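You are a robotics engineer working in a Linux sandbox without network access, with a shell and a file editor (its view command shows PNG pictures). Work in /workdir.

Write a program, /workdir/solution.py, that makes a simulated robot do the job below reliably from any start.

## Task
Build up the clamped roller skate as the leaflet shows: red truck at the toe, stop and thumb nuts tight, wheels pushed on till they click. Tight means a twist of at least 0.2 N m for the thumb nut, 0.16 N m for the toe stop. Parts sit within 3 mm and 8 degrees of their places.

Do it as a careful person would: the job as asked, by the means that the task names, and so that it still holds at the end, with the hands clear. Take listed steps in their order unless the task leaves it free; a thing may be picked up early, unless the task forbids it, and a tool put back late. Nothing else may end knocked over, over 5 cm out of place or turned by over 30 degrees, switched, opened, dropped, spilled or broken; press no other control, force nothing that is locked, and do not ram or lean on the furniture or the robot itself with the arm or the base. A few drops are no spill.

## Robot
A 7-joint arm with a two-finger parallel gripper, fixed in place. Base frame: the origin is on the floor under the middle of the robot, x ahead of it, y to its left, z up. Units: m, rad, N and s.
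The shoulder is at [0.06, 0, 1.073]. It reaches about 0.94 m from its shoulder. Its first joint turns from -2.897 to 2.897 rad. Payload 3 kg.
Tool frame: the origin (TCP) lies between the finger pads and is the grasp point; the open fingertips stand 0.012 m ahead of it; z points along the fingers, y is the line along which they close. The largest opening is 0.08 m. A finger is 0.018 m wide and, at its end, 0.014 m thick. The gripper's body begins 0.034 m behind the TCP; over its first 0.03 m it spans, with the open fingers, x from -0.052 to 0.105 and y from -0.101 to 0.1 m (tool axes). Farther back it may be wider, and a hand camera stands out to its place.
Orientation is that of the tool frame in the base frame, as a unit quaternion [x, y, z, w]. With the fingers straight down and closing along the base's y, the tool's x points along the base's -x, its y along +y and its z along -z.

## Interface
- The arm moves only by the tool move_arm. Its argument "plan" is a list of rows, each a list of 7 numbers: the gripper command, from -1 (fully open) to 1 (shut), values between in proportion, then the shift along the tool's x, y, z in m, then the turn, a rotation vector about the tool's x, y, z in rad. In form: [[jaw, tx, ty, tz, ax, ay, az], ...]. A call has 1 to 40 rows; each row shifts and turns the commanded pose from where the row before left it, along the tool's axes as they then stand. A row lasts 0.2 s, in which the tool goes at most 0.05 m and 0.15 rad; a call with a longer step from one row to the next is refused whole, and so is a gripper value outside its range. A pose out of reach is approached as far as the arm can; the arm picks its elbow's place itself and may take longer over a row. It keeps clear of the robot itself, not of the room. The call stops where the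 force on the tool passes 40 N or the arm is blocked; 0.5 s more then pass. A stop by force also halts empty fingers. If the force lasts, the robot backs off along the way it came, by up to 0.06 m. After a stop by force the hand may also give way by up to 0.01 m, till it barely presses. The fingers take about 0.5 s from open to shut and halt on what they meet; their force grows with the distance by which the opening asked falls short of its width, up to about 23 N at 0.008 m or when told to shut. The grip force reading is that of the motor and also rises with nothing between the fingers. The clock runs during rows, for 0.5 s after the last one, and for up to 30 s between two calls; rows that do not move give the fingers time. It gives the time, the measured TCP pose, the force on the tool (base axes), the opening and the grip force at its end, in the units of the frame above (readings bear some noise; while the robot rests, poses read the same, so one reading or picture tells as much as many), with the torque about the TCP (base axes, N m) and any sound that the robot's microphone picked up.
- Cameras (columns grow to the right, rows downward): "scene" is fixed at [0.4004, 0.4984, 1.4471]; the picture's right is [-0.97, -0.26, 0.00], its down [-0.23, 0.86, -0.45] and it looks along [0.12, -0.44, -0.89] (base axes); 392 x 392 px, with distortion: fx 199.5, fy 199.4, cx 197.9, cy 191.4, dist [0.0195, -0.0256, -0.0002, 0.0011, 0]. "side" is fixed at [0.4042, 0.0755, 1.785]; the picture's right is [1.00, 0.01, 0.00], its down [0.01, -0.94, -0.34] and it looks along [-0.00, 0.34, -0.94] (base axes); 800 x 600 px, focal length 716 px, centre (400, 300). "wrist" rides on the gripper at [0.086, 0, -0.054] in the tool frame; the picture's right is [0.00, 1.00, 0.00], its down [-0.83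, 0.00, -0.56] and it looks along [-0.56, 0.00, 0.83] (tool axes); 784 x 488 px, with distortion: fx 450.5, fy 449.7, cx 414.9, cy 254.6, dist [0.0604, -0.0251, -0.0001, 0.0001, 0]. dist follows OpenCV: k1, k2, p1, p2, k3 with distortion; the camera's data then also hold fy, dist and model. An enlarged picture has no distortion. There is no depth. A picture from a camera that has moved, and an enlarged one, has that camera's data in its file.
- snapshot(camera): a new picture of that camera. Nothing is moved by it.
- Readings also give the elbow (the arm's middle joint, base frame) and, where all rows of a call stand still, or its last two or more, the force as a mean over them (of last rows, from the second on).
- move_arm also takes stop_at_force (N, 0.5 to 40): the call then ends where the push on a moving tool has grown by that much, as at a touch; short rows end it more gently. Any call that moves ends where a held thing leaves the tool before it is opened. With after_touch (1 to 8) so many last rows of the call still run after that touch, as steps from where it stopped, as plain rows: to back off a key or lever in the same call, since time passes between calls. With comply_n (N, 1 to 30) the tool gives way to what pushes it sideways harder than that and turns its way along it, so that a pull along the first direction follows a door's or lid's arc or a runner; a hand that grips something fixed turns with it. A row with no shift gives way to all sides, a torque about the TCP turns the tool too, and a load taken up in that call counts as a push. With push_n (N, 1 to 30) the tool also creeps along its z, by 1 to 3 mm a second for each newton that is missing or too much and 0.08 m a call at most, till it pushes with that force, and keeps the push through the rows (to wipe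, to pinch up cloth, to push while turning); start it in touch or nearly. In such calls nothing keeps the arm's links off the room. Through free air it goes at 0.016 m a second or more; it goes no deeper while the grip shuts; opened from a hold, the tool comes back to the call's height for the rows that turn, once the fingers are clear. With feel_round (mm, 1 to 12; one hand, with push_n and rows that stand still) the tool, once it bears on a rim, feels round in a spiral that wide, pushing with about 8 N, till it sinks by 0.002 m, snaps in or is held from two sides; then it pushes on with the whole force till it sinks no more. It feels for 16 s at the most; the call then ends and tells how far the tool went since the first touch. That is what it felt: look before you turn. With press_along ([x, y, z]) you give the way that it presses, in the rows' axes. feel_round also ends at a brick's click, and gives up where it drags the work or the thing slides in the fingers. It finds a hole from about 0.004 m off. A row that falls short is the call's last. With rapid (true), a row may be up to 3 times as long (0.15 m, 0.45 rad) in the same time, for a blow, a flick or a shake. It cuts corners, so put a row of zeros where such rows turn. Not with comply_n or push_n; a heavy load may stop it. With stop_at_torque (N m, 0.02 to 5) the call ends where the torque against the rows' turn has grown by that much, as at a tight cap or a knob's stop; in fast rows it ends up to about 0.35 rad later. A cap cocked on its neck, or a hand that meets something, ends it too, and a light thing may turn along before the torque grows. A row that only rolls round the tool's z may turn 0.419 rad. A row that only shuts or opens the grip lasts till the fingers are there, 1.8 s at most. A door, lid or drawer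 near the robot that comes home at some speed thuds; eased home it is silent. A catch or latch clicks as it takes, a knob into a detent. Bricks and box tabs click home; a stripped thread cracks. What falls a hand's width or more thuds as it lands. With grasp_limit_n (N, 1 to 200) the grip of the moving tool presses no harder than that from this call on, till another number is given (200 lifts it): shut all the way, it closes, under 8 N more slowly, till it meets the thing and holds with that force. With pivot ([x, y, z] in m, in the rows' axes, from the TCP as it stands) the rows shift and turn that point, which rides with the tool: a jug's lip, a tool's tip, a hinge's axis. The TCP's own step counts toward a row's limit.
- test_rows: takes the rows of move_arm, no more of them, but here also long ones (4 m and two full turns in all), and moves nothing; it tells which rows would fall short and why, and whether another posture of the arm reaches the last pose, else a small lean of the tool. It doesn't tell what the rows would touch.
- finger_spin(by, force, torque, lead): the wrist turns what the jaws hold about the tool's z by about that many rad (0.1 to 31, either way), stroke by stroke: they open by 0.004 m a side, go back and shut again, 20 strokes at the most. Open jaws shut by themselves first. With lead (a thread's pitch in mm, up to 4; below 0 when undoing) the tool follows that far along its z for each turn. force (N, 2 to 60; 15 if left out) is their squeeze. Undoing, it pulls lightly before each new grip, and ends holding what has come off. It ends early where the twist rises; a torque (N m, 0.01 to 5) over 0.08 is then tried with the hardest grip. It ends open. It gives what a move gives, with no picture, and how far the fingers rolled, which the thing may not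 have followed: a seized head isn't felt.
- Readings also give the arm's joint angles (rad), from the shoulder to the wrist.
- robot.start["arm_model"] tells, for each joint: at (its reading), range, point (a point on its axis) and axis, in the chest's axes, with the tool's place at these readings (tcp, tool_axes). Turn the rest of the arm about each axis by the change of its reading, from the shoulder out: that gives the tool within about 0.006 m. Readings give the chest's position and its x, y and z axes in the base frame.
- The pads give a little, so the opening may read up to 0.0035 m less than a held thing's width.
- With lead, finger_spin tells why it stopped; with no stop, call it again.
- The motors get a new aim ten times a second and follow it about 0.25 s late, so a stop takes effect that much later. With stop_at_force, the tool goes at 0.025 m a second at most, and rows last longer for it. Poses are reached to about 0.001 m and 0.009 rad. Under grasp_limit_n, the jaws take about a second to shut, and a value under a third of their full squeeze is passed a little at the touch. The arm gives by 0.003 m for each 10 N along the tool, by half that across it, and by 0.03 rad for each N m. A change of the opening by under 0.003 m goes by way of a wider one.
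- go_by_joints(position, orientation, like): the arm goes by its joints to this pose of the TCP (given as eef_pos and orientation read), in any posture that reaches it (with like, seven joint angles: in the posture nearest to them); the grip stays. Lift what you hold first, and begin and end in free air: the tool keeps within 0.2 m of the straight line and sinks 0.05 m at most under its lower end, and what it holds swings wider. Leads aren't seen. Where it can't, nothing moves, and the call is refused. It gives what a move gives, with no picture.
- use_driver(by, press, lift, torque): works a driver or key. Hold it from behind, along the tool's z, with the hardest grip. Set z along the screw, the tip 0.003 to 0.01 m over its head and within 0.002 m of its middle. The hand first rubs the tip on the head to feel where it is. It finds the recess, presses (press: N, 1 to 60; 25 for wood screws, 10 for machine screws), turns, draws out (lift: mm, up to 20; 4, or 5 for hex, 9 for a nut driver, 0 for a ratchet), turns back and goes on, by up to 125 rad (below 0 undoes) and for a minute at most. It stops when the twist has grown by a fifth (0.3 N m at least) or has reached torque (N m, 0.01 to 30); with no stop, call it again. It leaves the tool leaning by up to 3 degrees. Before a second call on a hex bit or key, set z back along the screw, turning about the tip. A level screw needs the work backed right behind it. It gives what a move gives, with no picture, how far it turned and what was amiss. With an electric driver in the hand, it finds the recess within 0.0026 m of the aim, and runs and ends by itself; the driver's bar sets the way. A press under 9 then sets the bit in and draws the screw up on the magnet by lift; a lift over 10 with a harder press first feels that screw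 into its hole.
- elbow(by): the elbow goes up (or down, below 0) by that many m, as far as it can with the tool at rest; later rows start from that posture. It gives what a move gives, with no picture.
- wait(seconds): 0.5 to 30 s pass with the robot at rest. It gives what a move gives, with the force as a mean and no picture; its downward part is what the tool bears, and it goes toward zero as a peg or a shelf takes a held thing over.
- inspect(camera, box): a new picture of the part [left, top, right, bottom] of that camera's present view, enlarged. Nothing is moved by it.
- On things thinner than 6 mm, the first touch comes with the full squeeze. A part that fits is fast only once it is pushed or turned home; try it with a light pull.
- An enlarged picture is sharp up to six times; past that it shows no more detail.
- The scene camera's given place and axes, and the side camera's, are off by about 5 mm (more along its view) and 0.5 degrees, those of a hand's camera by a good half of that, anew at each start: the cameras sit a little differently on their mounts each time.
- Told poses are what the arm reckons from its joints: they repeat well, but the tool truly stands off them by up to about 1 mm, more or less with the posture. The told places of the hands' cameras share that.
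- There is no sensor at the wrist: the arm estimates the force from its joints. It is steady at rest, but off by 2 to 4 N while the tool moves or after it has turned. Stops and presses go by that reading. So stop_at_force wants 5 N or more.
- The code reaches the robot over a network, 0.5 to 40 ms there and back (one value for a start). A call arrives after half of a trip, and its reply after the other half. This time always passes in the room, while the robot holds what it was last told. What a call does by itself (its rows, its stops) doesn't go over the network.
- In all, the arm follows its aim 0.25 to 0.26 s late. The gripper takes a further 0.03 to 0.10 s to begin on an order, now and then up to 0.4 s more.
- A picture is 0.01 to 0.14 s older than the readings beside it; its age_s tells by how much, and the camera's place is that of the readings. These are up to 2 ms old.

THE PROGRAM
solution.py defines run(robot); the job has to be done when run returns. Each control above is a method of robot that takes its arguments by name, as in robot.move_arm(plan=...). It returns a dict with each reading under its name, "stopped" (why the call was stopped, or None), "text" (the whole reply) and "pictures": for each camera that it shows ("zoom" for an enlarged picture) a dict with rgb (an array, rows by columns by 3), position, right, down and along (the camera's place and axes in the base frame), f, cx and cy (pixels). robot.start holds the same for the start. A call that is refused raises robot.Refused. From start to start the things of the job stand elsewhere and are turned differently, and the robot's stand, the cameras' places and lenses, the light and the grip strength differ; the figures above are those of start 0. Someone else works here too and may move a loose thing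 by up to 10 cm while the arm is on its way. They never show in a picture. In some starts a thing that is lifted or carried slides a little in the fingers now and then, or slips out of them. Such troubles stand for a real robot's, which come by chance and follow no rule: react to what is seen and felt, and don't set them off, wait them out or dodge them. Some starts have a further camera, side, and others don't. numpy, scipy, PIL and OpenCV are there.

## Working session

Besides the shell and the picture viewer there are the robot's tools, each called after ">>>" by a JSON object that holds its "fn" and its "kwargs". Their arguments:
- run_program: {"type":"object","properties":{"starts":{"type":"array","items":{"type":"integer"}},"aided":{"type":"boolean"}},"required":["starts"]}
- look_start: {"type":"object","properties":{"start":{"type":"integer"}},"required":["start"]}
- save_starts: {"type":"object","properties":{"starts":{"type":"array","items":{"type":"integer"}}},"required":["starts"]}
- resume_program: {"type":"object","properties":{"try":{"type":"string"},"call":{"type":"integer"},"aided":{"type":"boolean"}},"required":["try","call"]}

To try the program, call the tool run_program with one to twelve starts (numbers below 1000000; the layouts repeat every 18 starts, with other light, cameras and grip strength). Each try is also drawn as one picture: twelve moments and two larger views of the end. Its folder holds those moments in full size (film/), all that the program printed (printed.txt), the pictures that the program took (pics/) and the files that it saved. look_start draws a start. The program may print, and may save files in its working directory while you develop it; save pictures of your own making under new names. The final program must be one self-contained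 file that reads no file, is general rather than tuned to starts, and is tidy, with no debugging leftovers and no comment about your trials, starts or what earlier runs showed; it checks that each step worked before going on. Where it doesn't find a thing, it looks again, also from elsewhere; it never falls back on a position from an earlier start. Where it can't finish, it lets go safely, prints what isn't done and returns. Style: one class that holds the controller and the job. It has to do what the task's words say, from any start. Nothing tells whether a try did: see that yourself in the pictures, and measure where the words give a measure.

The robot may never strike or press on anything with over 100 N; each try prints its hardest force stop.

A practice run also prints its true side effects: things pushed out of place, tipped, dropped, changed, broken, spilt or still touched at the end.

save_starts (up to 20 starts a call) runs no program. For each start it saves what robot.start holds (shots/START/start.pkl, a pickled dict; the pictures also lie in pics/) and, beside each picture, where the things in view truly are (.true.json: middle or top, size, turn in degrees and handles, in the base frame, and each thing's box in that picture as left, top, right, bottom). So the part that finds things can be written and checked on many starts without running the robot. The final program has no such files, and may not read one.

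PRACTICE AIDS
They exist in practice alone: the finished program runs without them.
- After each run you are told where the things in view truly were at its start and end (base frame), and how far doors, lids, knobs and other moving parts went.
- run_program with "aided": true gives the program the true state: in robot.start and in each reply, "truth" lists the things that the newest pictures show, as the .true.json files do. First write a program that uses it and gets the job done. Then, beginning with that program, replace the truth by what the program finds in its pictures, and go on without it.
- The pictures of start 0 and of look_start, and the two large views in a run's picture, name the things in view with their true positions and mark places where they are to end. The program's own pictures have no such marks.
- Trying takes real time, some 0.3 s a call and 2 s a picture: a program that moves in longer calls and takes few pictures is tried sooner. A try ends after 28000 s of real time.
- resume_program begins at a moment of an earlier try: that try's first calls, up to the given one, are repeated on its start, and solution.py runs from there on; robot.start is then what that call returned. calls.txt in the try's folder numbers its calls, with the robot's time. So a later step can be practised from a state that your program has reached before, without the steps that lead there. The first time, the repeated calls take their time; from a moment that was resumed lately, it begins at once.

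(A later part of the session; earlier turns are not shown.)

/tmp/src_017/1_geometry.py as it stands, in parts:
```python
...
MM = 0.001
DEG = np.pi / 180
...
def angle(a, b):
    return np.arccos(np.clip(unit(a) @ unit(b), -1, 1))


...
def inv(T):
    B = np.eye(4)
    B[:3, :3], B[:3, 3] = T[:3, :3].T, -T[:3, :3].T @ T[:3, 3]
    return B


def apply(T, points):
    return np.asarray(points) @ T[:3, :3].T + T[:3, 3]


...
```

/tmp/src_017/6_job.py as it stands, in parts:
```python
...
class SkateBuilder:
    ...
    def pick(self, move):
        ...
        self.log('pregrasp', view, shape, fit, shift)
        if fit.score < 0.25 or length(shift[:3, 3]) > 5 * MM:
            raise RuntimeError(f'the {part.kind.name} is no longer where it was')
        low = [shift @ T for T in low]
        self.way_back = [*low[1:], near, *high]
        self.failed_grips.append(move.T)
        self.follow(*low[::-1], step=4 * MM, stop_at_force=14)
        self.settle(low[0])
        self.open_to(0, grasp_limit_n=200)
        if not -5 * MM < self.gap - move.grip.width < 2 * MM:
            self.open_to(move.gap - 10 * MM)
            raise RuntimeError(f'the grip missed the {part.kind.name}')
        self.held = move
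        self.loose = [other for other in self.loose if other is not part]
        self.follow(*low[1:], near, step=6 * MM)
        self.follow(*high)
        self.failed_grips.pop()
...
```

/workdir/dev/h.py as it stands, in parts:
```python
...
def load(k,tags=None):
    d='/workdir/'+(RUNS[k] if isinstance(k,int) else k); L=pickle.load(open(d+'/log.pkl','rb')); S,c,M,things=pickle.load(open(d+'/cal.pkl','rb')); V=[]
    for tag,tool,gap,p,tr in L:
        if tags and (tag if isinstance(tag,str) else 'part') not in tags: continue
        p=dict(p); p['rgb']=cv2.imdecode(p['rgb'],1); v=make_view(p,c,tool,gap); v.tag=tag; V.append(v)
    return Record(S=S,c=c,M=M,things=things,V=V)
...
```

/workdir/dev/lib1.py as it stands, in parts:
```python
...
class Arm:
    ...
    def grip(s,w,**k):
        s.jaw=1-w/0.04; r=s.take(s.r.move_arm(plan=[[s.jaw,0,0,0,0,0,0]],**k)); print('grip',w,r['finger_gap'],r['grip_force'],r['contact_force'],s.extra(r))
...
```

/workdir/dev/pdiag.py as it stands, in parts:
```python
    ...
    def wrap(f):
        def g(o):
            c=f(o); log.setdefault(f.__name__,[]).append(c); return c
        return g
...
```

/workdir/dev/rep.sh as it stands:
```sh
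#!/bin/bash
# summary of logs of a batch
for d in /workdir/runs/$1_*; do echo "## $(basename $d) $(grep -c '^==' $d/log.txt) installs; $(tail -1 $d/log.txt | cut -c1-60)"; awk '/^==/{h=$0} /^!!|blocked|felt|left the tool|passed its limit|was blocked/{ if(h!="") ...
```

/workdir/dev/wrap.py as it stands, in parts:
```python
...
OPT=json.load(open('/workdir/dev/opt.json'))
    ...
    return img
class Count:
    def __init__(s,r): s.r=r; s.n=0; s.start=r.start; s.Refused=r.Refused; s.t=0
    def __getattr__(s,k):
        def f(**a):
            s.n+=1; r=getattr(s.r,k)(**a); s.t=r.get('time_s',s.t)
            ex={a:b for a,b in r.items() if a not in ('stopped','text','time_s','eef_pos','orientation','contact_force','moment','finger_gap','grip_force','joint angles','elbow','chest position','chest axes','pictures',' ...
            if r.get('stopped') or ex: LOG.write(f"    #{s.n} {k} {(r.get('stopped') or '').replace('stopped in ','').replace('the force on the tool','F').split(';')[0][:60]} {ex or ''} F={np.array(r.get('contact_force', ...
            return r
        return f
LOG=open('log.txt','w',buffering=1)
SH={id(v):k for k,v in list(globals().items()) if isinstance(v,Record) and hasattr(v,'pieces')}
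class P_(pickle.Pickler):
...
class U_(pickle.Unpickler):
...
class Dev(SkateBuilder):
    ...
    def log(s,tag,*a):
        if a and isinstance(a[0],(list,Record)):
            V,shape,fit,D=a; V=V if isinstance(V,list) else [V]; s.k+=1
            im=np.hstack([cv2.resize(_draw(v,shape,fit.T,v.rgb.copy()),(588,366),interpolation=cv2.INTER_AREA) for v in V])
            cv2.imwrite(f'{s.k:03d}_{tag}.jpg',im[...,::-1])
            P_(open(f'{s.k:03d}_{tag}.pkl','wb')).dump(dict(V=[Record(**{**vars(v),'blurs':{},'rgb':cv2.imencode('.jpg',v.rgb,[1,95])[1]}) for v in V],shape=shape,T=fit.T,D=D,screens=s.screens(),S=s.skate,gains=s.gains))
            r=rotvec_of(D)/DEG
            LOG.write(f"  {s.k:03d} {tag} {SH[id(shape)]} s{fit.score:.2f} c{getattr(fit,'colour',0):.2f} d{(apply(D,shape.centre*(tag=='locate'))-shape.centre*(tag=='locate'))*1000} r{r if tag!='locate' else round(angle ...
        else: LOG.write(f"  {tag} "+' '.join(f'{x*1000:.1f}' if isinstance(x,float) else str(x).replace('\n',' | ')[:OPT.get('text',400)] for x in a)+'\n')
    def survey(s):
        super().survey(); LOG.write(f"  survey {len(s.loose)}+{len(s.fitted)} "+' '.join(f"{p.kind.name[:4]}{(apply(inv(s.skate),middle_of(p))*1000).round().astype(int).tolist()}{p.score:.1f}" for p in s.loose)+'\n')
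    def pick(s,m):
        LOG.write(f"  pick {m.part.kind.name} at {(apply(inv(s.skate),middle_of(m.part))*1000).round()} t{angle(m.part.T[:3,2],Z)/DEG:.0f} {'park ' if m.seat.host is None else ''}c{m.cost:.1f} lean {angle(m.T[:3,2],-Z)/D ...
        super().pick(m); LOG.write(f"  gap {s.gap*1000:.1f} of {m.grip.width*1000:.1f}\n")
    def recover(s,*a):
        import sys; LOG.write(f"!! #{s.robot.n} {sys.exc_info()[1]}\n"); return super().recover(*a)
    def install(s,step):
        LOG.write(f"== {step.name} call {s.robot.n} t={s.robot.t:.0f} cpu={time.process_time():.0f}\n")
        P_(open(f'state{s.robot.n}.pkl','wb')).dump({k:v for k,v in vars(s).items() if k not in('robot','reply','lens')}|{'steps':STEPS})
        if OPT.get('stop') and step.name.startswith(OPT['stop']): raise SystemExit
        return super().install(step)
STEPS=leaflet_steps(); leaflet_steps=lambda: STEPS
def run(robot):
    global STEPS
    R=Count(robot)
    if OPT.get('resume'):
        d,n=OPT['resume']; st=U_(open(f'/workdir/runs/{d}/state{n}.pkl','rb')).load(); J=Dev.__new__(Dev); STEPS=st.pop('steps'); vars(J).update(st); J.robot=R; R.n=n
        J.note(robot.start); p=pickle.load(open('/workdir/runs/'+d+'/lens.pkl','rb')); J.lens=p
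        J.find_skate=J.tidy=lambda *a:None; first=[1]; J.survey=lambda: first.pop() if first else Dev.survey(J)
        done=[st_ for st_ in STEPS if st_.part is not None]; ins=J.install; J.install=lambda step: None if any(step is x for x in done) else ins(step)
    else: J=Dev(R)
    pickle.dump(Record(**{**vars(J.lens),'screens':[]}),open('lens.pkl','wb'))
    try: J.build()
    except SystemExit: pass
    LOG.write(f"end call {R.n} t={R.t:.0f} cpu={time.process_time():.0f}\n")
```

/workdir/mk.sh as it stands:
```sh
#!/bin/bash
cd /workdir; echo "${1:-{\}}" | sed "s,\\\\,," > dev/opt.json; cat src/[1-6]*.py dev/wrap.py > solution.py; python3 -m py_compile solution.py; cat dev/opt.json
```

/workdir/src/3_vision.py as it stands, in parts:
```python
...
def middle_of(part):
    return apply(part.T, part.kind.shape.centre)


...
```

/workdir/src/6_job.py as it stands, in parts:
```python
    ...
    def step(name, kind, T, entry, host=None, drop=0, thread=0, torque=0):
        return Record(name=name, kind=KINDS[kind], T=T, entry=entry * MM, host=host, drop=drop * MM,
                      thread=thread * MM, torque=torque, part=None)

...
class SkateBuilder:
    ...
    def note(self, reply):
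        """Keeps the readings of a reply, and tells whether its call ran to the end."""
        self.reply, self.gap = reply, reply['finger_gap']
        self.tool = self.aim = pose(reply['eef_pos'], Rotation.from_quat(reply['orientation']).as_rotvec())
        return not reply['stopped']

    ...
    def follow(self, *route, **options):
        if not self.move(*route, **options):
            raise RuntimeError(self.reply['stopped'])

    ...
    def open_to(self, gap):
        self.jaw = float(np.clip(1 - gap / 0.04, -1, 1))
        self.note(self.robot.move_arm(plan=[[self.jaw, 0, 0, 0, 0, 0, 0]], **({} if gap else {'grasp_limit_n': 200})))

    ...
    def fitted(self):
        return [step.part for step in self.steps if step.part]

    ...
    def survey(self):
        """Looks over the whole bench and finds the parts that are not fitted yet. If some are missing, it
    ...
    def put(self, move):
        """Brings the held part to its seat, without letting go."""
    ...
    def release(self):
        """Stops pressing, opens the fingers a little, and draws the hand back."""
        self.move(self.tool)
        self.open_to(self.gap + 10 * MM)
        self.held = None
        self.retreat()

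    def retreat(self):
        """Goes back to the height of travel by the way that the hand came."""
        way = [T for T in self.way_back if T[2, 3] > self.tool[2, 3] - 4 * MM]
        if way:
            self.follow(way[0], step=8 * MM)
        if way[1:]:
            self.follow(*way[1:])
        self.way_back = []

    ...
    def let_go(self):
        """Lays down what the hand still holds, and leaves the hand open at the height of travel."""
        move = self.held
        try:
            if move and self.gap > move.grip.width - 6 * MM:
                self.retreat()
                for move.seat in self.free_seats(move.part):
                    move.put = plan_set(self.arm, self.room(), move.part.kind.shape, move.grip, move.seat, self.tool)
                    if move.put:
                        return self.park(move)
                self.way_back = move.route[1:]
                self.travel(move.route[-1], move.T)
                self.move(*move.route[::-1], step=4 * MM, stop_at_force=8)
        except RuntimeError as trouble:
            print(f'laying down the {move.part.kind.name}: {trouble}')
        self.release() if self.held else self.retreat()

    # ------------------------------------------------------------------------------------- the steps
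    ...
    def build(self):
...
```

```bash
cd /workdir; python3 - <<'E'
def sub(f,a,b,n=1):
    s=open(f).read(); assert s.count(a)>=1,(f,a); open(f,'w').write(s.replace(a,b) if n==0 else s.replace(a,b,n))
J='src/6_job.py'
sub(J,"**({} if gap else {'grasp_limit_n': 200})","grasp_limit_n=200")
sub(J,"        self.release() if self.held else self.retreat()\n","        if self.held:\n            self.release()\n        self.retreat()\n")
sub(J,"self.follow(way[0], step=8 * MM)","self.follow(way[0], step=8 * MM, stop_at_force=20)")
s=open('dev/wrap.py').read()
s=s[:s.index("class Count:")]+'''class Count:
    def __init__(s,r): s.r=r; s.n=0; s.start=r.start; s.Refused=r.Refused; s.t=0
    def __getattr__(s,k):
        def f(**a):
            s.n+=1; r=getattr(s.r,k)(**a); s.t=r.get('time_s',s.t)
            if r.get('stopped') or r.get('heard'): LOG.write(f"    #{s.n} {k} {(r.get('stopped') or '').replace('stopped in ','').replace('the force on the tool','F').replace('changed by as much as was asked','grew').split(';')[0][:50]} {r.get('heard') or ''}\\n")
            return r
        return f
'''+s[s.index("LOG=open"):s.index("    def survey(s)")].replace("        if a and isinstance(a[0],(list,Record)):","        if tag=='!!': LOG.write(f\"!! #{s.robot.n} {str(a[0])[:70]}\\n\")\n        elif a and isinstance(a[0],(list,Record)):")+'''    def survey(s):
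        n=s.robot.n; super().survey(); LOG.write(f"  survey {len(s.loose)}+{len(s.fitted())} in {s.robot.n-n} calls; low: "+' '.join(f"{p.kind.name[:4]}{(apply(inv(s.skate),middle_of(p))*1000).round().astype(int).tolist()}{p.score:.2f}" for p in s.loose if p.score<p.kind.sure+.03)+'\\n')
    def pick(s,m):
        LOG.write(f"  pick {m.part.kind.name} at {(apply(inv(s.skate),middle_of(m.part))*1000).round()} t{angle(m.part.T[:3,2],Z)/DEG:.0f} {'park ' if m.seat.host is None else ''}c{m.cost:.1f} lean {angle(m.T[:3,2],-Z)/DEG:.0f}/{angle(m.put.T[:3,2],-Z)/DEG:.0f} {m.values.round().astype(int).tolist()}\\n")
        super().pick(m); LOG.write(f"  gap {s.gap*1000:.1f} of {m.grip.width*1000:.1f}\\n")
    def install(s,step,again):
        k=[x is step for x in s.steps].index(True)
        if k<getattr(s,'skip',0): return
        LOG.write(f"== {k} {step.name} call {s.robot.n} t={s.robot.t:.0f} cpu={time.process_time():.0f}\\n")
        if not s.held: P_(open(f'state{s.robot.n}.pkl','wb')).dump({a:v for a,v in vars(s).items() if a not in('robot','reply','first_views')}|{'skip':k,'again':again})
        if k==0 and not again: P_(open('first.pkl','wb')).dump([Record(**{**vars(v),'blurs':{}}) for v in s.first_views])
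        if OPT.get('stop')==k: raise SystemExit
        again=again or vars(s).pop('again',False)
        return super().install(step,again)
def run(robot):
    R=Count(robot)
    if OPT.get('resume'):
        d,n=OPT['resume']; J=Dev.__new__(Dev); vars(J).update(U_(open(f'/workdir/runs/{d}/state{n}.pkl','rb')).load()); J.robot=R; R.n=n
        J.first_views=U_(open(f'/workdir/runs/{d}/first.pkl','rb')).load(); J.note(robot.start); J.prepare=lambda:None
    else: J=Dev(R)
    try: J.build()
    except SystemExit: pass
    LOG.write(f"end call {R.n} t={R.t:.0f} cpu={time.process_time():.0f}\\n")
'''
open('dev/wrap.py','w').write(s)
open('dev/rep.sh','w').write('''#!/bin/bash
for d in /workdir/runs/$1_*; do echo "## $(basename $d) $(tail -1 $d/log.txt | cut -c1-60) $(tail -1 $d/printed.txt | cut -c1-50)"; awk '/^==/{h=$2" "$3" "$4" c"$(NF-2)} /^!!|blocked|felt|short|missed|thud|crack|passed its limit|was blocked|low: [a-z]|park/{ if(h!=""){print "=",h; h=""}; print substr($0,1,110)}' $d/log.txt | head -${2:-14}; done
''')
E
./mk.sh
```

```text
{}
```

>>> {"fn": "run_program", "kwargs": {"starts": [3600,3601,3602,3603,3604,13]}}

```text
start 3600: the program ran to its end; ended at 1759 s after 746 calls; force stops 0; side effects: none; picture: runs/019_start3600/film.png
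truly, at the start (base frame, m): cushion washer middle [0.4, 0.502, 0.76], turned -45.0 degrees; blue barrel cushion middle [0.369, 0.269, 0.746], turned 153.0 degrees; silver skate truck middle [0.485, 0.531, 0.757], turned 54.0 degrees; yellow cone cushion middle [0.439, 0.668, 0.752], turned -169.0 degrees; cushion washer middle [0.361, 0.541, 0.76], turned -45.0 degrees; cushion washer middle [0.638, 0.304, 0.76], turned -60.0 degrees; blue barrel cushion middle [0.698, 0.381, 0.752], turned -86.0 degrees; red skate truck middle [0.731, 0.295, 0.771], turned -60.0 degrees; yellow cone cushion middle [0.394, 0.217, 0.746], turned -32.0 degrees; cushion washer middle [0.666, 0.257, 0.76], turned -60.0 degrees; thumb nut middle [0.182, 0.555, 0.748], turned -36.0 degrees; skate wheel middle [0.23, 0.466, 0.776], turned 45.0 degrees; skate wheel middle [0.286, 0.409, 0.776], turned 45.0 degrees; thumb nut middle [0.621, 0.114, 0.753], turned 31.0 degrees; skate wheel middle [0.519, 0.218, 0.776], turned 30.0 degrees; skate wheel middle [0.56, 0.149, 0.776], turned 30.0 degrees
truly, at the end (base frame, m): cushion washer middle [0.522, 0.411, 0.882], turned -41.0 degrees; blue barrel cushion middle [0.455, 0.345, 0.89], turned 102.0 degrees; silver skate truck middle [0.444, 0.333, 0.9], turned 134.0 degrees; yellow cone cushion middle [0.456, 0.345, 0.909], turned -161.0 degrees; cushion washer middle [0.521, 0.412, 0.918], turned -105.0 degrees; cushion washer middle [0.456, 0.345, 0.882], turned -52.0 degrees; blue barrel cushion middle [0.522, 0.412, 0.89], turned -74.0 degrees; red skate truck middle [0.533, 0.423, 0.9], turned -45.0 degrees; yellow cone cushion middle [0.521, 0.411, 0.909], turned -77.0 degrees; cushion washer middle [0.456, 0.345, 0.918],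 turned -37.0 degrees; thumb nut middle [0.455, 0.345, 0.928], turned -61.0 degrees; skate wheel middle [0.397, 0.365, 0.914], turned 45.0 degrees; skate wheel middle [0.502, 0.47, 0.914], turned 45.0 degrees; thumb nut middle [0.522, 0.412, 0.928], turned 17.0 degrees; skate wheel middle [0.58, 0.391, 0.914], turned 45.0 degrees; skate wheel middle [0.474, 0.286, 0.914], turned 44.0 degrees
silver truck at the heel: the way to the silver truck is blocked
silver truck at the heel: stopped in row 3: the force on the tool changed by as much as was asked; the commanded pose now lies on the row's line, as far along as the tool got
The skate is built up.

start 3601: the program ran to its end; ended at 1758 s after 716 calls; force stops 1, the hardest at 40 N; side effects: none; picture: runs/019_start3601/film.png
truly, at the start (base frame, m): cushion washer middle [0.638, 0.172, 0.76], turned -90.0 degrees; blue barrel cushion middle [0.624, 0.103, 0.746], turned 29.0 degrees; silver skate truck middle [0.707, 0.152, 0.758], turned -178.0 degrees; yellow cone cushion middle [0.746, 0.223, 0.754], turned -148.0 degrees; cushion washer middle [0.638, 0.227, 0.76], turned -90.0 degrees; cushion washer middle [0.638, -0.128, 0.76], turned -90.0 degrees; blue barrel cushion middle [0.556, -0.307, 0.746], turned -81.0 degrees; red skate truck middle [0.728, -0.074, 0.754], turned -109.0 degrees; yellow cone cushion middle [0.496, 0.094, 0.751], turned -70.0 degrees; cushion washer middle [0.638, -0.183, 0.76], turned -90.0 degrees; thumb nut middle [0.594, 0.351, 0.748], turned 147.0 degrees; skate wheel middle [0.492, 0.267, 0.776], turned 0.0 degrees; skate wheel middle [0.492, 0.187, 0.776], turned 0.0 degrees; thumb nut middle [0.573, -0.238, 0.756], turned -90.0 degrees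; skate wheel middle [0.492, -0.143, 0.776], turned 0.0 degrees; skate wheel middle [0.492, -0.223, 0.776], turned 0.0 degrees
truly, at the end (base frame, m): cushion washer middle [0.66, 0.022, 0.882], turned -82.0 degrees; blue barrel cushion middle [0.66, 0.023, 0.89], turned 26.0 degrees; silver skate truck middle [0.549, 0.022, 0.9], turned 89.0 degrees; yellow cone cushion middle [0.567, 0.022, 0.909], turned -145.0 degrees; cushion washer middle [0.659, 0.023, 0.918], turned -167.0 degrees; cushion washer middle [0.566, 0.022, 0.882], turned -93.0 degrees; blue barrel cushion middle [0.566, 0.022, 0.89], turned -83.0 degrees; red skate truck middle [0.676, 0.023, 0.9], turned -90.0 degrees; yellow cone cushion middle [0.659, 0.023, 0.909], turned -109.0 degrees; cushion washer middle [0.567, 0.022, 0.918], turned -128.0 degrees; thumb nut middle [0.566, 0.022, 0.928], turned 120.0 degrees; skate wheel middle [0.54, 0.078, 0.914], turned 179.0 degrees; skate wheel middle [0.688, 0.078, 0.914], turned 0.0 degrees; thumb nut middle [0.66, 0.022, 0.928], turned -110.0 degrees; skate wheel middle [0.687, -0.033, 0.914], turned 180.0 degrees; skate wheel middle [0.538, -0.033, 0.914], turned -1.0 degrees
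thumb nut at the heel: the thumb nut is not tight: it keeps turning
The skate is built up.

start 3602: the program ran to its end; ended at 1556 s after 690 calls; force stops 0; side effects: none; picture: runs/019_start3602/film.png
truly, at the start (base frame, m): cushion washer middle [0.212, 0.713, 0.76], turned -36.0 degrees; blue barrel cushion middle [0.32, 0.651, 0.754], turned -150.0 degrees; silver skate truck middle [0.321, 0.747, 0.754], turned 19.0 degrees; yellow cone cushion middle [0.145, 0.481, 0.746], turned -113.0 degrees; cushion washer middle [0.168, 0.745, 0.76], turned -36.0 degrees; cushion washer middle [0.453, 0.46, 0.76], turned -50.0 degrees; blue barrel cushion middle [0.364, 0.46, 0.746], turned -74.0 degrees; red skate truck middle [0.531, 0.57, 0.758], turned 4.0 degrees; yellow cone cushion middle [0.555, 0.295, 0.746], turned -150.0 degrees; cushion washer middle [0.489, 0.418, 0.76], turned -50.0 degrees; thumb nut middle [0.151, 0.687, 0.756], turned 38.0 degrees; skate wheel middle [0.05, 0.649, 0.776], turned 54.0 degrees; skate wheel middle [0.115, 0.603, 0.776], turned 54.0 degrees; thumb nut middle [0.508, 0.304, 0.753], turned 33.0 degrees; skate wheel middle [0.351, 0.355, 0.776], turned 40.0 degrees; skate wheel middle [0.402, 0.293, 0.776], turned 40.0 degrees
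truly, at the end (base frame, m): cushion washer middle [0.278, 0.521, 0.882], turned -35.0 degrees; blue barrel cushion middle [0.345, 0.589, 0.89], turned -147.0 degrees; silver skate truck middle [0.267, 0.51, 0.9], turned 134.0 degrees; yellow cone cushion middle [0.344, 0.588, 0.909], turned -54.0 degrees; cushion washer middle [0.279, 0.522, 0.918], turned -13.0 degrees; cushion washer middle [0.345, 0.589, 0.882], turned -69.0 degrees; blue barrel cushion middle [0.279, 0.521, 0.89], turned -94.0 degrees; red skate truck middle [0.357, 0.6, 0.9], turned -47.0 degrees; yellow cone cushion middle [0.279, 0.522, 0.909], turned 163.0 degrees; cushion washer middle [0.344, 0.588, 0.918], turned -70.0 degrees; thumb nut middle [0.345, 0.588, 0.928], turned 17.0 degrees; skate wheel middle [0.221, 0.542, 0.914], turned 44.0 degrees; skate wheel middle [0.327, 0.648, 0.914], turned 43.0 degrees; thumb nut middle [0.279, 0.522, 0.928], turned 12.0 degrees; skate wheel middle [0.403, 0.567, 0.914], turned -137.0 degrees; skate wheel middle [0.298, 0.463, 0.914], turned -136.0 degrees
thumb nut at the heel: the thumb nut is no longer where it was
The skate is built up.

start 3603: the program ran to its end; ended at 1962 s after 903 calls; force stops 0; side effects: none; picture: runs/019_start3603/film.png
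truly, at the start (base frame, m): cushion washer middle [0.685, 0.354, 0.76], turned -90.0 degrees; blue barrel cushion middle [0.664, 0.56, 0.746], turned -139.0 degrees; silver skate truck middle [0.769, 0.311, 0.757], turned 61.0 degrees; yellow cone cushion middle [0.471, 0.19, 0.746], turned -18.0 degrees; cushion washer middle [0.685, 0.409, 0.76], turned -90.0 degrees; cushion washer middle [0.684, 0.078, 0.76], turned -92.0 degrees; blue barrel cushion middle [0.651, 0.164, 0.754], turned -58.0 degrees; red skate truck middle [0.767, 0.123, 0.757], turned -136.0 degrees; yellow cone cushion middle [0.763, -0.029, 0.754], turned -27.0 degrees; cushion washer middle [0.682, 0.023, 0.76], turned -92.0 degrees; thumb nut middle [0.651, 0.487, 0.756], turned 63.0 degrees; skate wheel middle [0.539, 0.45, 0.776], turned 0.0 degrees; skate wheel middle [0.539, 0.37, 0.776], turned 0.0 degrees; thumb nut middle [0.557, -0.093, 0.748], turned 77.0 degrees; skate wheel middle [0.537, 0.069, 0.776], turned -2.0 degrees; skate wheel middle [0.534, -0.011, 0.776], turned -2.0 degrees
truly, at the end (base frame, m): cushion washer middle [0.71, 0.223, 0.882], turned -90.0 degrees; blue barrel cushion middle [0.615, 0.222, 0.89], turned -140.0 degrees; silver skate truck middle [0.599, 0.222, 0.9], turned 88.0 degrees; yellow cone cushion middle [0.709, 0.223, 0.909], turned -14.0 degrees; cushion washer middle [0.709, 0.223, 0.918], turned -60.0 degrees; cushion washer middle [0.616, 0.222, 0.882], turned -91.0 degrees; blue barrel cushion middle [0.71, 0.223, 0.89], turned -54.0 degrees; red skate truck middle [0.726, 0.223, 0.9], turned -89.0 degrees; yellow cone cushion middle [0.616, 0.222, 0.909], turned 28.0 degrees; cushion washer middle [0.616, 0.222, 0.918], turned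 -84.0 degrees; thumb nut middle [0.71, 0.222, 0.928], turned 57.0 degrees; skate wheel middle [0.59, 0.278, 0.914], turned 177.0 degrees; skate wheel middle [0.737, 0.278, 0.914], turned 1.0 degrees; thumb nut middle [0.616, 0.222, 0.928], turned 57.0 degrees; skate wheel middle [0.738, 0.168, 0.914], turned -179.0 degrees; skate wheel middle [0.587, 0.167, 0.914], turned 178.0 degrees
toe stop: the arm cannot get there
red truck at the toe: the arm cannot get there
wheel on the red truck: the wheel does not go on
The skate is built up.

start 3604: the program ran to its end; ended at 1981 s after 833 calls; force stops 0; side effects: none; picture: runs/019_start3604/film.png
truly, at the start (base frame, m): cushion washer middle [0.192, 0.571, 0.76], turned -4.0 degrees; blue barrel cushion middle [0.115, 0.616, 0.754], turned -16.0 degrees; silver skate truck middle [0.184, 0.721, 0.758], turned 122.0 degrees; yellow cone cushion middle [0.288, 0.654, 0.746], turned -75.0 degrees; cushion washer middle [0.137, 0.576, 0.76], turned -4.0 degrees; cushion washer middle [0.539, 0.564, 0.76], turned 7.0 degrees; blue barrel cushion middle [0.65, 0.513, 0.754], turned 79.0 degrees; red skate truck middle [0.585, 0.647, 0.771], turned 7.0 degrees; yellow cone cushion middle [0.316, 0.566, 0.754], turned 44.0 degrees; cushion washer middle [0.594, 0.571, 0.76], turned 7.0 degrees; thumb nut middle [0.109, 0.51, 0.756], turned -26.0 degrees; skate wheel middle [0.086, 0.433, 0.776], turned 86.0 degrees; skate wheel middle [0.166, 0.427, 0.776], turned 86.0 degrees; thumb nut middle [0.702, 0.466, 0.751], turned -63.0 degrees; skate wheel middle [0.572, 0.421, 0.776], turned 97.0 degrees; skate wheel middle [0.652, 0.431, 0.776], turned 97.0 degrees
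truly, at the end (base frame, m): cushion washer middle [0.378, 0.516, 0.882], turned -1.0 degrees; blue barrel cushion middle [0.378, 0.61, 0.89], turned -19.0 degrees; silver skate truck middle [0.377, 0.5, 0.9], turned -180.0 degrees; yellow cone cushion middle [0.378, 0.517, 0.909], turned -17.0 degrees; cushion washer middle [0.378, 0.517, 0.918], turned -4.0 degrees; cushion washer middle [0.378, 0.61, 0.882], turned 6.0 degrees; blue barrel cushion middle [0.378, 0.516, 0.89], turned 89.0 degrees; red skate truck middle [0.378, 0.626, 0.9], turned -1.0 degrees; yellow cone cushion middle [0.378, 0.61, 0.909], turned 90.0 degrees; cushion washer middle [0.378, 0.61, 0.918], turned -3.0 degrees; thumb nut middle [0.378, 0.61, 0.928], turned -40.0 degrees; skate wheel middle [0.322, 0.489, 0.914], turned -90.0 degrees; skate wheel middle [0.323, 0.638, 0.914], turned -93.0 degrees; thumb nut middle [0.378, 0.516, 0.928], turned -78.0 degrees; skate wheel middle [0.433, 0.636, 0.914], turned -91.0 degrees; skate wheel middle [0.433, 0.489, 0.914], turned 89.0 degrees
silver truck at the heel: the silver truck is no longer where it was
wheel on the silver truck: the wheel does not go on
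The skate is built up.

start 13: the program ran to its end; ended at 1651 s after 725 calls; force stops 0; side effects: none; picture: runs/019_start13/film.png
truly, at the start (base frame, m): cushion washer middle [0.331, 0.555, 0.76], turned -40.0 degrees; blue barrel cushion middle [0.217, 0.563, 0.754], turned 174.0 degrees; silver skate truck middle [0.338, 0.649, 0.771], turned -40.0 degrees; yellow cone cushion middle [0.106, 0.623, 0.746], turned 33.0 degrees; cushion washer middle [0.289, 0.59, 0.76], turned -40.0 degrees; cushion washer middle [0.491, 0.323, 0.76], turned -45.0 degrees; blue barrel cushion middle [0.673, 0.302, 0.752], turned 19.0 degrees; red skate truck middle [0.625, 0.398, 0.757], turned 90.0 degrees; yellow cone cushion middle [0.508, 0.369, 0.754], turned 12.0 degrees; cushion washer middle [0.53, 0.284, 0.76], turned -45.0 degrees; thumb nut middle [0.187, 0.598, 0.756], turned 127.0 degrees; skate wheel middle [0.164, 0.504, 0.776], turned 50.0 degrees; skate wheel middle [0.226, 0.453, 0.776], turned 50.0 degrees; thumb nut middle [0.578, 0.175, 0.748], turned 61.0 degrees; skate wheel middle [0.398, 0.208, 0.776], turned 45.0 degrees; skate wheel middle [0.455, 0.152, 0.776], turned 45.0 degrees
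truly, at the end (base frame, m): cushion washer middle [0.416, 0.447, 0.882], turned -43.0 degrees; blue barrel cushion middle [0.416, 0.447, 0.89], turned 179.0 degrees; silver skate truck middle [0.338, 0.369, 0.9], turned 133.0 degrees; yellow cone cushion middle [0.35, 0.381, 0.909], turned 77.0 degrees; cushion washer middle [0.415, 0.447, 0.918], turned 3.0 degrees; cushion washer middle [0.349, 0.381, 0.882], turned -41.0 degrees; blue barrel cushion middle [0.349, 0.38, 0.89], turned 17.0 degrees; red skate truck middle [0.427, 0.459, 0.9], turned -46.0 degrees; yellow cone cushion middle [0.415, 0.447, 0.909], turned 48.0 degrees; cushion washer middle [0.35, 0.38, 0.918], turned -34.0 degrees; thumb nut middle [0.416, 0.447, 0.928], turned 103.0 degrees; skate wheel middle [0.292, 0.402, 0.914], turned -137.0 degrees; skate wheel middle [0.396, 0.506, 0.914], turned 44.0 degrees; thumb nut middle [0.349, 0.38, 0.928], turned 33.0 degrees; skate wheel middle [0.473, 0.426, 0.914], turned -136.0 degrees; skate wheel middle [0.368, 0.321, 0.914], turned 43.0 degrees
blue cushion at the heel: the blue cushion is no longer where it was
yellow cushion at the toe: stopped in row 1: the held thing left the tool; the commanded pose is now the measured one
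The skate is built up.
```

```bash
cd /workdir; bash dev/rep.sh 019 30
```

```text
## 019_start13 end call 725 t=1651 cpu=61 The skate is built up.
= 4 blue cushion c173
!! #181 the blue cushion is no longer where it was
= 7 yellow cushion c299
!! #314 stopped in row 1: the held thing left the tool; the commanded pose is 
## 019_start3600 end call 746 t=1758 cpu=70 The skate is built up.
= 0 toe stop c29
  blocked 1.9 3.0
  felt -2.9 1.2
= 6 silver truck c247
  short 15.3
!! #256 the way to the silver truck is blocked
= 6 silver truck c258
  survey 11+6 in 15 calls; low: thum[-93, -280, -117]0.51
!! #291 stopped in row 3: the force on the tool changed by as much as was aske
= 11 thumb nut c495
  blocked 4.5 3.0
  felt 1.0 1.7
## 019_start3601 end call 716 t=1758 cpu=76 The skate is built up.
  survey 17+0 in 29 calls; low: red [115, -96, -118]0.42
= 7 yellow cushion c292
  blocked 26.2 27.5
  felt 0.8 3.6
    #324 move_arm row 1: F passed its limit at 40 N (the readings ar 
= 12 thumb nut c477
!! #526 the thumb nut is not tight: it keeps turning
## 019_start3602 end call 690 t=1556 cpu=71 The skate is built up.
= 9 washer at c349
  blocked 14.4 15.5
  felt 0.4 0.7
= 12 thumb nut c462
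!! #466 the thumb nut is no longer where it was
## 019_start3603 end call 903 t=1962 cpu=95 The skate is built up.
  pick silver truck at [ 107.   88. -114.] t30 park c1.1 lean 7/11 [90, -2, 4, -26, 36, 8, 0]
= 0 toe stop c57
!! #71 the arm cannot get there
= 5 red truck c288
!! #304 the arm cannot get there
= 14 wheel on c677
  blocked 21.7 21.0
  felt 20.6 2.1
  blocked 20.5 21.0
  felt 20.3 1.9
  blocked 20.3 21.0
  felt 20.1 1.7
  blocked 20.4 21.0
  felt 20.2 1.5
  blocked 20.8 21.0
  felt 20.4 1.6
  blocked 20.4 21.0
  felt 20.3 1.5
!! #754 the wheel does not go on
## 019_start3604 end call 833 t=1981 cpu=98 The skate is built up.
  survey 17+0 in 27 calls; low: silv[67, 511, -82]0.42
= 6 silver truck c253
!! #257 the silver truck is no longer where it was
= 15 wheel on c646
  blocked 20.8 21.0
  felt 20.6 1.3
  blocked 20.3 21.0
  felt 20.1 1.8
  blocked 20.3 21.0
  felt 20.1 2.6
  blocked 20.2 21.0
  felt 20.0 2.6
  blocked 20.5 21.0
  felt 20.4 0.9
!! #718 the wheel does not go on
```

```bash
cd /workdir; sec(){ awk -v k="$2" '/^==/{p=($2==k)} p' runs/019_start$1/log.txt | cut -c1-130 | head -${3:-30}; }; echo 3603; sec 3603 14 60 | grep -v "felt\|#.*row\|blocked" | sed -n '1,9p;16,40p'; echo 3604; sec 3604 15 70 | grep -v "felt\|#.*row\|blocked" | sed -n '1,7p;16,40p'
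```

```text
3603
== 14 wheel on the red truck call 677 t=1528 cpu=83
  086 locate WHEEL s0.61 c0.91 d[0.  0.6 0. ] r179
  pick wheel at [-126. -153.  -93.] t89 c0.6 lean 2/5 [8, 90, 0, 0, 8, 0]
  087 pregrasp WHEEL s0.80 c0.00 d[ 0.4  0.2 -0.5] r[0. 0. 0.]
  gap 54.6 of 56.0
  088 inhand WHEEL s0.65 c0.00 d[-1.3  0.2 -1.4] r[0.  0.6 0.2]
  089 host TRUCK s0.16 c0.00 d[-0.5 -0.3  0. ] r[-0.1 -0.2 -0. ]
  090 inhand WHEEL s0.66 c0.00 d[0.1 0.1 0.2] r[-0.  -0.1  0.1]
  091 host TRUCK s0.49 c0.00 d[-0.7 -0.4  0. ] r[-0.3 -0.4 -0.4]
  098 inhand WHEEL s0.66 c0.00 d[-0.3 -0.2 -0.1] r[-0.1  0.1  0.2]
  099 host TRUCK s0.17 c0.00 d[-0.7 -0.3 -0. ] r[ 0.1 -0.3 -0.2]
!! #754 the wheel does not go on
  100 inhand WHEEL s0.73 c0.00 d[-0.1  0.1  0.1] r[0.1 0.1 0.2]
  entered 0.8 0.0
== 14 wheel on the red truck call 769 t=1741 cpu=87
  101 check WHEEL s0.10 c0.00 d[0.  0.8 1.1] r[ 1.6  0.5 -0.2]
  survey 3+14 in 15 calls; low: 
  102 locate WHEEL s0.80 c0.87 d[ 0.2 -0.  -0.3] r180
  pick wheel at [-43. 148. -94.] t90 c0.6 lean 7/2 [120, -90, 0, 0, 7, 0]
  103 pregrasp WHEEL s0.81 c0.00 d[ 0.  -0.4  0. ] r[0. 0. 0.]
  gap 55.0 of 56.0
  104 inhand WHEEL s0.75 c0.00 d[-1.4 -1.3 -0.3] r[ 0.4 -0.4  0.1]
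  105 host TRUCK s0.00 c0.00 d[0. 0. 0.] r[0. 0. 0.]
  entered 1.3 0.0
  push 0.3
  gave 0.1
  106 check WHEEL s0.76 c0.80 d[-1.1  1.5  0.2] r[-1.1 -0.6  0.7]
3604
== 15 wheel on the silver truck call 646 t=1631 cpu=88
  088 locate WHEEL s0.75 c0.86 d[ 0.3  0.  -0.4] r0
  pick wheel at [-130. -274.  -94.] t90 c0.5 lean 2/6 [353, -90, 0, 0, 8, 0]
  089 pregrasp WHEEL s0.86 c0.00 d[-0.  -0.3  0.2] r[0. 0. 0.]
  gap 54.3 of 56.0
  090 inhand WHEEL s0.78 c0.00 d[-3.4  0.2 -1.1] r[-0.2  0.  -1.5]
  091 host TRUCK s0.00 c0.00 d[0. 0. 0.] r[0. 0. 0.]
  100 inhand WHEEL s0.78 c0.00 d[ 0.4 -0.1  0.1] r[0.  0.1 0.3]
  101 host TRUCK s0.00 c0.00 d[0. 0. 0.] r[0. 0. 0.]
!! #718 the wheel does not go on
  102 inhand WHEEL s0.82 c0.00 d[-0.1  0.2  0.3] r[ 0.  -0.1 -0.3]
  entered 0.5 0.0
== 15 wheel on the silver truck call 732 t=1821 cpu=90
  103 check WHEEL s0.15 c0.00 d[-0.7 -0.1  0.6] r[-2.3  1.5  0.6]
  survey 2+15 in 15 calls; low: 
  104 locate WHEEL s0.72 c0.83 d[ 0.3  0.7 -0. ] r180
  pick wheel at [-54. 206. -93.] t90 c0.5 lean 1/0 [180, -90, 0, 0, 7, 0]
  105 pregrasp WHEEL s0.84 c0.00 d[ 0.1 -0.  -0.4] r[0. 0. 0.]
  gap 54.5 of 56.0
  106 inhand WHEEL s0.76 c0.00 d[ 0.4 -0.7 -0.1] r[ 0.5  0.1 -0.2]
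  107 host TRUCK s0.00 c0.00 d[0. 0. 0.] r[0. 0. 0.]
    #777 move_arm  snap
  entered 0.3 0.0
  push 0.1
  gave 1.4
    #781 move_arm  snap
  108 check WHEEL s0.73 c0.85 d[-0.1  0.3  0.2] r[-0.4  0.  -1.1]
```

```bash
cd /workdir; ls; wc -l src/*.py dev/wrap.py; cat mk.sh; cat dev/wrap.py
```

```text
__pycache__
dev
mk.sh
pics
runs
shots
solution.py
src
start0
  194 src/1_geometry.py
   95 src/2_models.py
  448 src/3_vision.py
   60 src/4_arm.py
  306 src/5_plan.py
  554 src/6_job.py
   63 dev/wrap.py
 1720 total
#!/bin/bash
cd /workdir; echo "${1:-{\}}" | sed "s,\\\\,," > dev/opt.json; cat src/[1-6]*.py dev/wrap.py > solution.py; python3 -m py_compile solution.py; cat dev/opt.json

# ---- dev wrapper
import pickle, os, time, json
cv2.setNumThreads(1); np.set_printoptions(suppress=True,linewidth=200,precision=1)
OPT=json.load(open('/workdir/dev/opt.json'))
def _draw(v,shape,T,img):
    sh=Record(**{**vars(shape),'grain':.0012}); P,_=contour(sh,apply(inv(T),v.T[:3,3]))
    for u in project(v,apply(T,P)):
        if abs(u).max()<5000: cv2.circle(img,(int(u[0]*16),int(u[1]*16)),20,(0,255,0),-1,cv2.LINE_AA,4)
    return img
class Count:
    def __init__(s,r): s.r=r; s.n=0; s.start=r.start; s.Refused=r.Refused; s.t=0
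    def __getattr__(s,k):
        def f(**a):
            s.n+=1; r=getattr(s.r,k)(**a); s.t=r.get('time_s',s.t)
            if r.get('stopped') or r.get('heard'): LOG.write(f"    #{s.n} {k} {(r.get('stopped') or '').replace('stopped in ','').replace('the force on the tool','F').replace('changed by as much as was asked','grew').split(';')[0][:50]} {r.get('heard') or ''}\n")
            return r
        return f
LOG=open('log.txt','w',buffering=1)
SH={id(v):k for k,v in list(globals().items()) if isinstance(v,Record) and hasattr(v,'pieces')}
class P_(pickle.Pickler):
    def persistent_id(s,o):
        if isinstance(o,Record):
            if id(o) in SH: return SH[id(o)]
            for k,v in KINDS.items():
                if v is o: return 'K'+k
class U_(pickle.Unpickler):
    def persistent_load(s,k): return KINDS[k[1:]] if k[1:] in KINDS else globals()[k]
class Dev(SkateBuilder):
    k=0
    def log(s,tag,*a):
        if tag=='!!': LOG.write(f"!! #{s.robot.n} {str(a[0])[:70]}\n")
        elif a and isinstance(a[0],(list,Record)):
            V,shape,fit,D=a; V=V if isinstance(V,list) else [V]; s.k+=1
            im=np.hstack([cv2.resize(_draw(v,shape,fit.T,v.rgb.copy()),(588,366),interpolation=cv2.INTER_AREA) for v in V])
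            cv2.imwrite(f'{s.k:03d}_{tag}.jpg',im[...,::-1])
            P_(open(f'{s.k:03d}_{tag}.pkl','wb')).dump(dict(V=[Record(**{**vars(v),'blurs':{},'rgb':cv2.imencode('.jpg',v.rgb,[1,95])[1]}) for v in V],shape=shape,T=fit.T,D=D,screens=s.screens(),S=s.skate,gains=s.gains))
            r=rotvec_of(D)/DEG
            LOG.write(f"  {s.k:03d} {tag} {SH[id(shape)]} s{fit.score:.2f} c{getattr(fit,'colour',0):.2f} d{(apply(D,shape.centre*(tag=='locate'))-shape.centre*(tag=='locate'))*1000} r{r if tag!='locate' else round(angle(D[:3,2],Z)/DEG)}\n")
        else: LOG.write(f"  {tag} "+' '.join(f'{x*1000:.1f}' if isinstance(x,float) else str(x).replace('\n',' | ')[:OPT.get('text',400)] for x in a)+'\n')
    def survey(s):
        n=s.robot.n; super().survey(); LOG.write(f"  survey {len(s.loose)}+{len(s.fitted())} in {s.robot.n-n} calls; low: "+' '.join(f"{p.kind.name[:4]}{(apply(inv(s.skate),middle_of(p))*1000).round().astype(int).tolist()}{p.score:.2f}" for p in s.loose if p.score<p.kind.sure+.03)+'\n')
    def pick(s,m):
        LOG.write(f"  pick {m.part.kind.name} at {(apply(inv(s.skate),middle_of(m.part))*1000).round()} t{angle(m.part.T[:3,2],Z)/DEG:.0f} {'park ' if m.seat.host is None else ''}c{m.cost:.1f} lean {angle(m.T[:3,2],-Z)/DEG:.0f}/{angle(m.put.T[:3,2],-Z)/DEG:.0f} {m.values.round().astype(int).tolist()}\n")
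        super().pick(m); LOG.write(f"  gap {s.gap*1000:.1f} of {m.grip.width*1000:.1f}\n")
    def install(s,step,again):
        k=[x is step for x in s.steps].index(True)
        if k<getattr(s,'skip',0): return
        LOG.write(f"== {k} {step.name} call {s.robot.n} t={s.robot.t:.0f} cpu={time.process_time():.0f}\n")
        if not s.held: P_(open(f'state{s.robot.n}.pkl','wb')).dump({a:v for a,v in vars(s).items() if a not in('robot','reply','first_views')}|{'skip':k,'again':again})
        if k==0 and not again: P_(open('first.pkl','wb')).dump([Record(**{**vars(v),'blurs':{}}) for v in s.first_views])
        if OPT.get('stop')==k: raise SystemExit
        again=again or vars(s).pop('again',False)
        return super().install(step,again)
def run(robot):
    R=Count(robot)
    if OPT.get('resume'):
        d,n=OPT['resume']; J=Dev.__new__(Dev); vars(J).update(U_(open(f'/workdir/runs/{d}/state{n}.pkl','rb')).load()); J.robot=R; R.n=n
        J.first_views=U_(open(f'/workdir/runs/{d}/first.pkl','rb')).load(); J.note(robot.start); J.prepare=lambda:None
    else: J=Dev(R)
    try: J.build()
    except SystemExit: pass
    LOG.write(f"end call {R.n} t={R.t:.0f} cpu={time.process_time():.0f}\n")
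```

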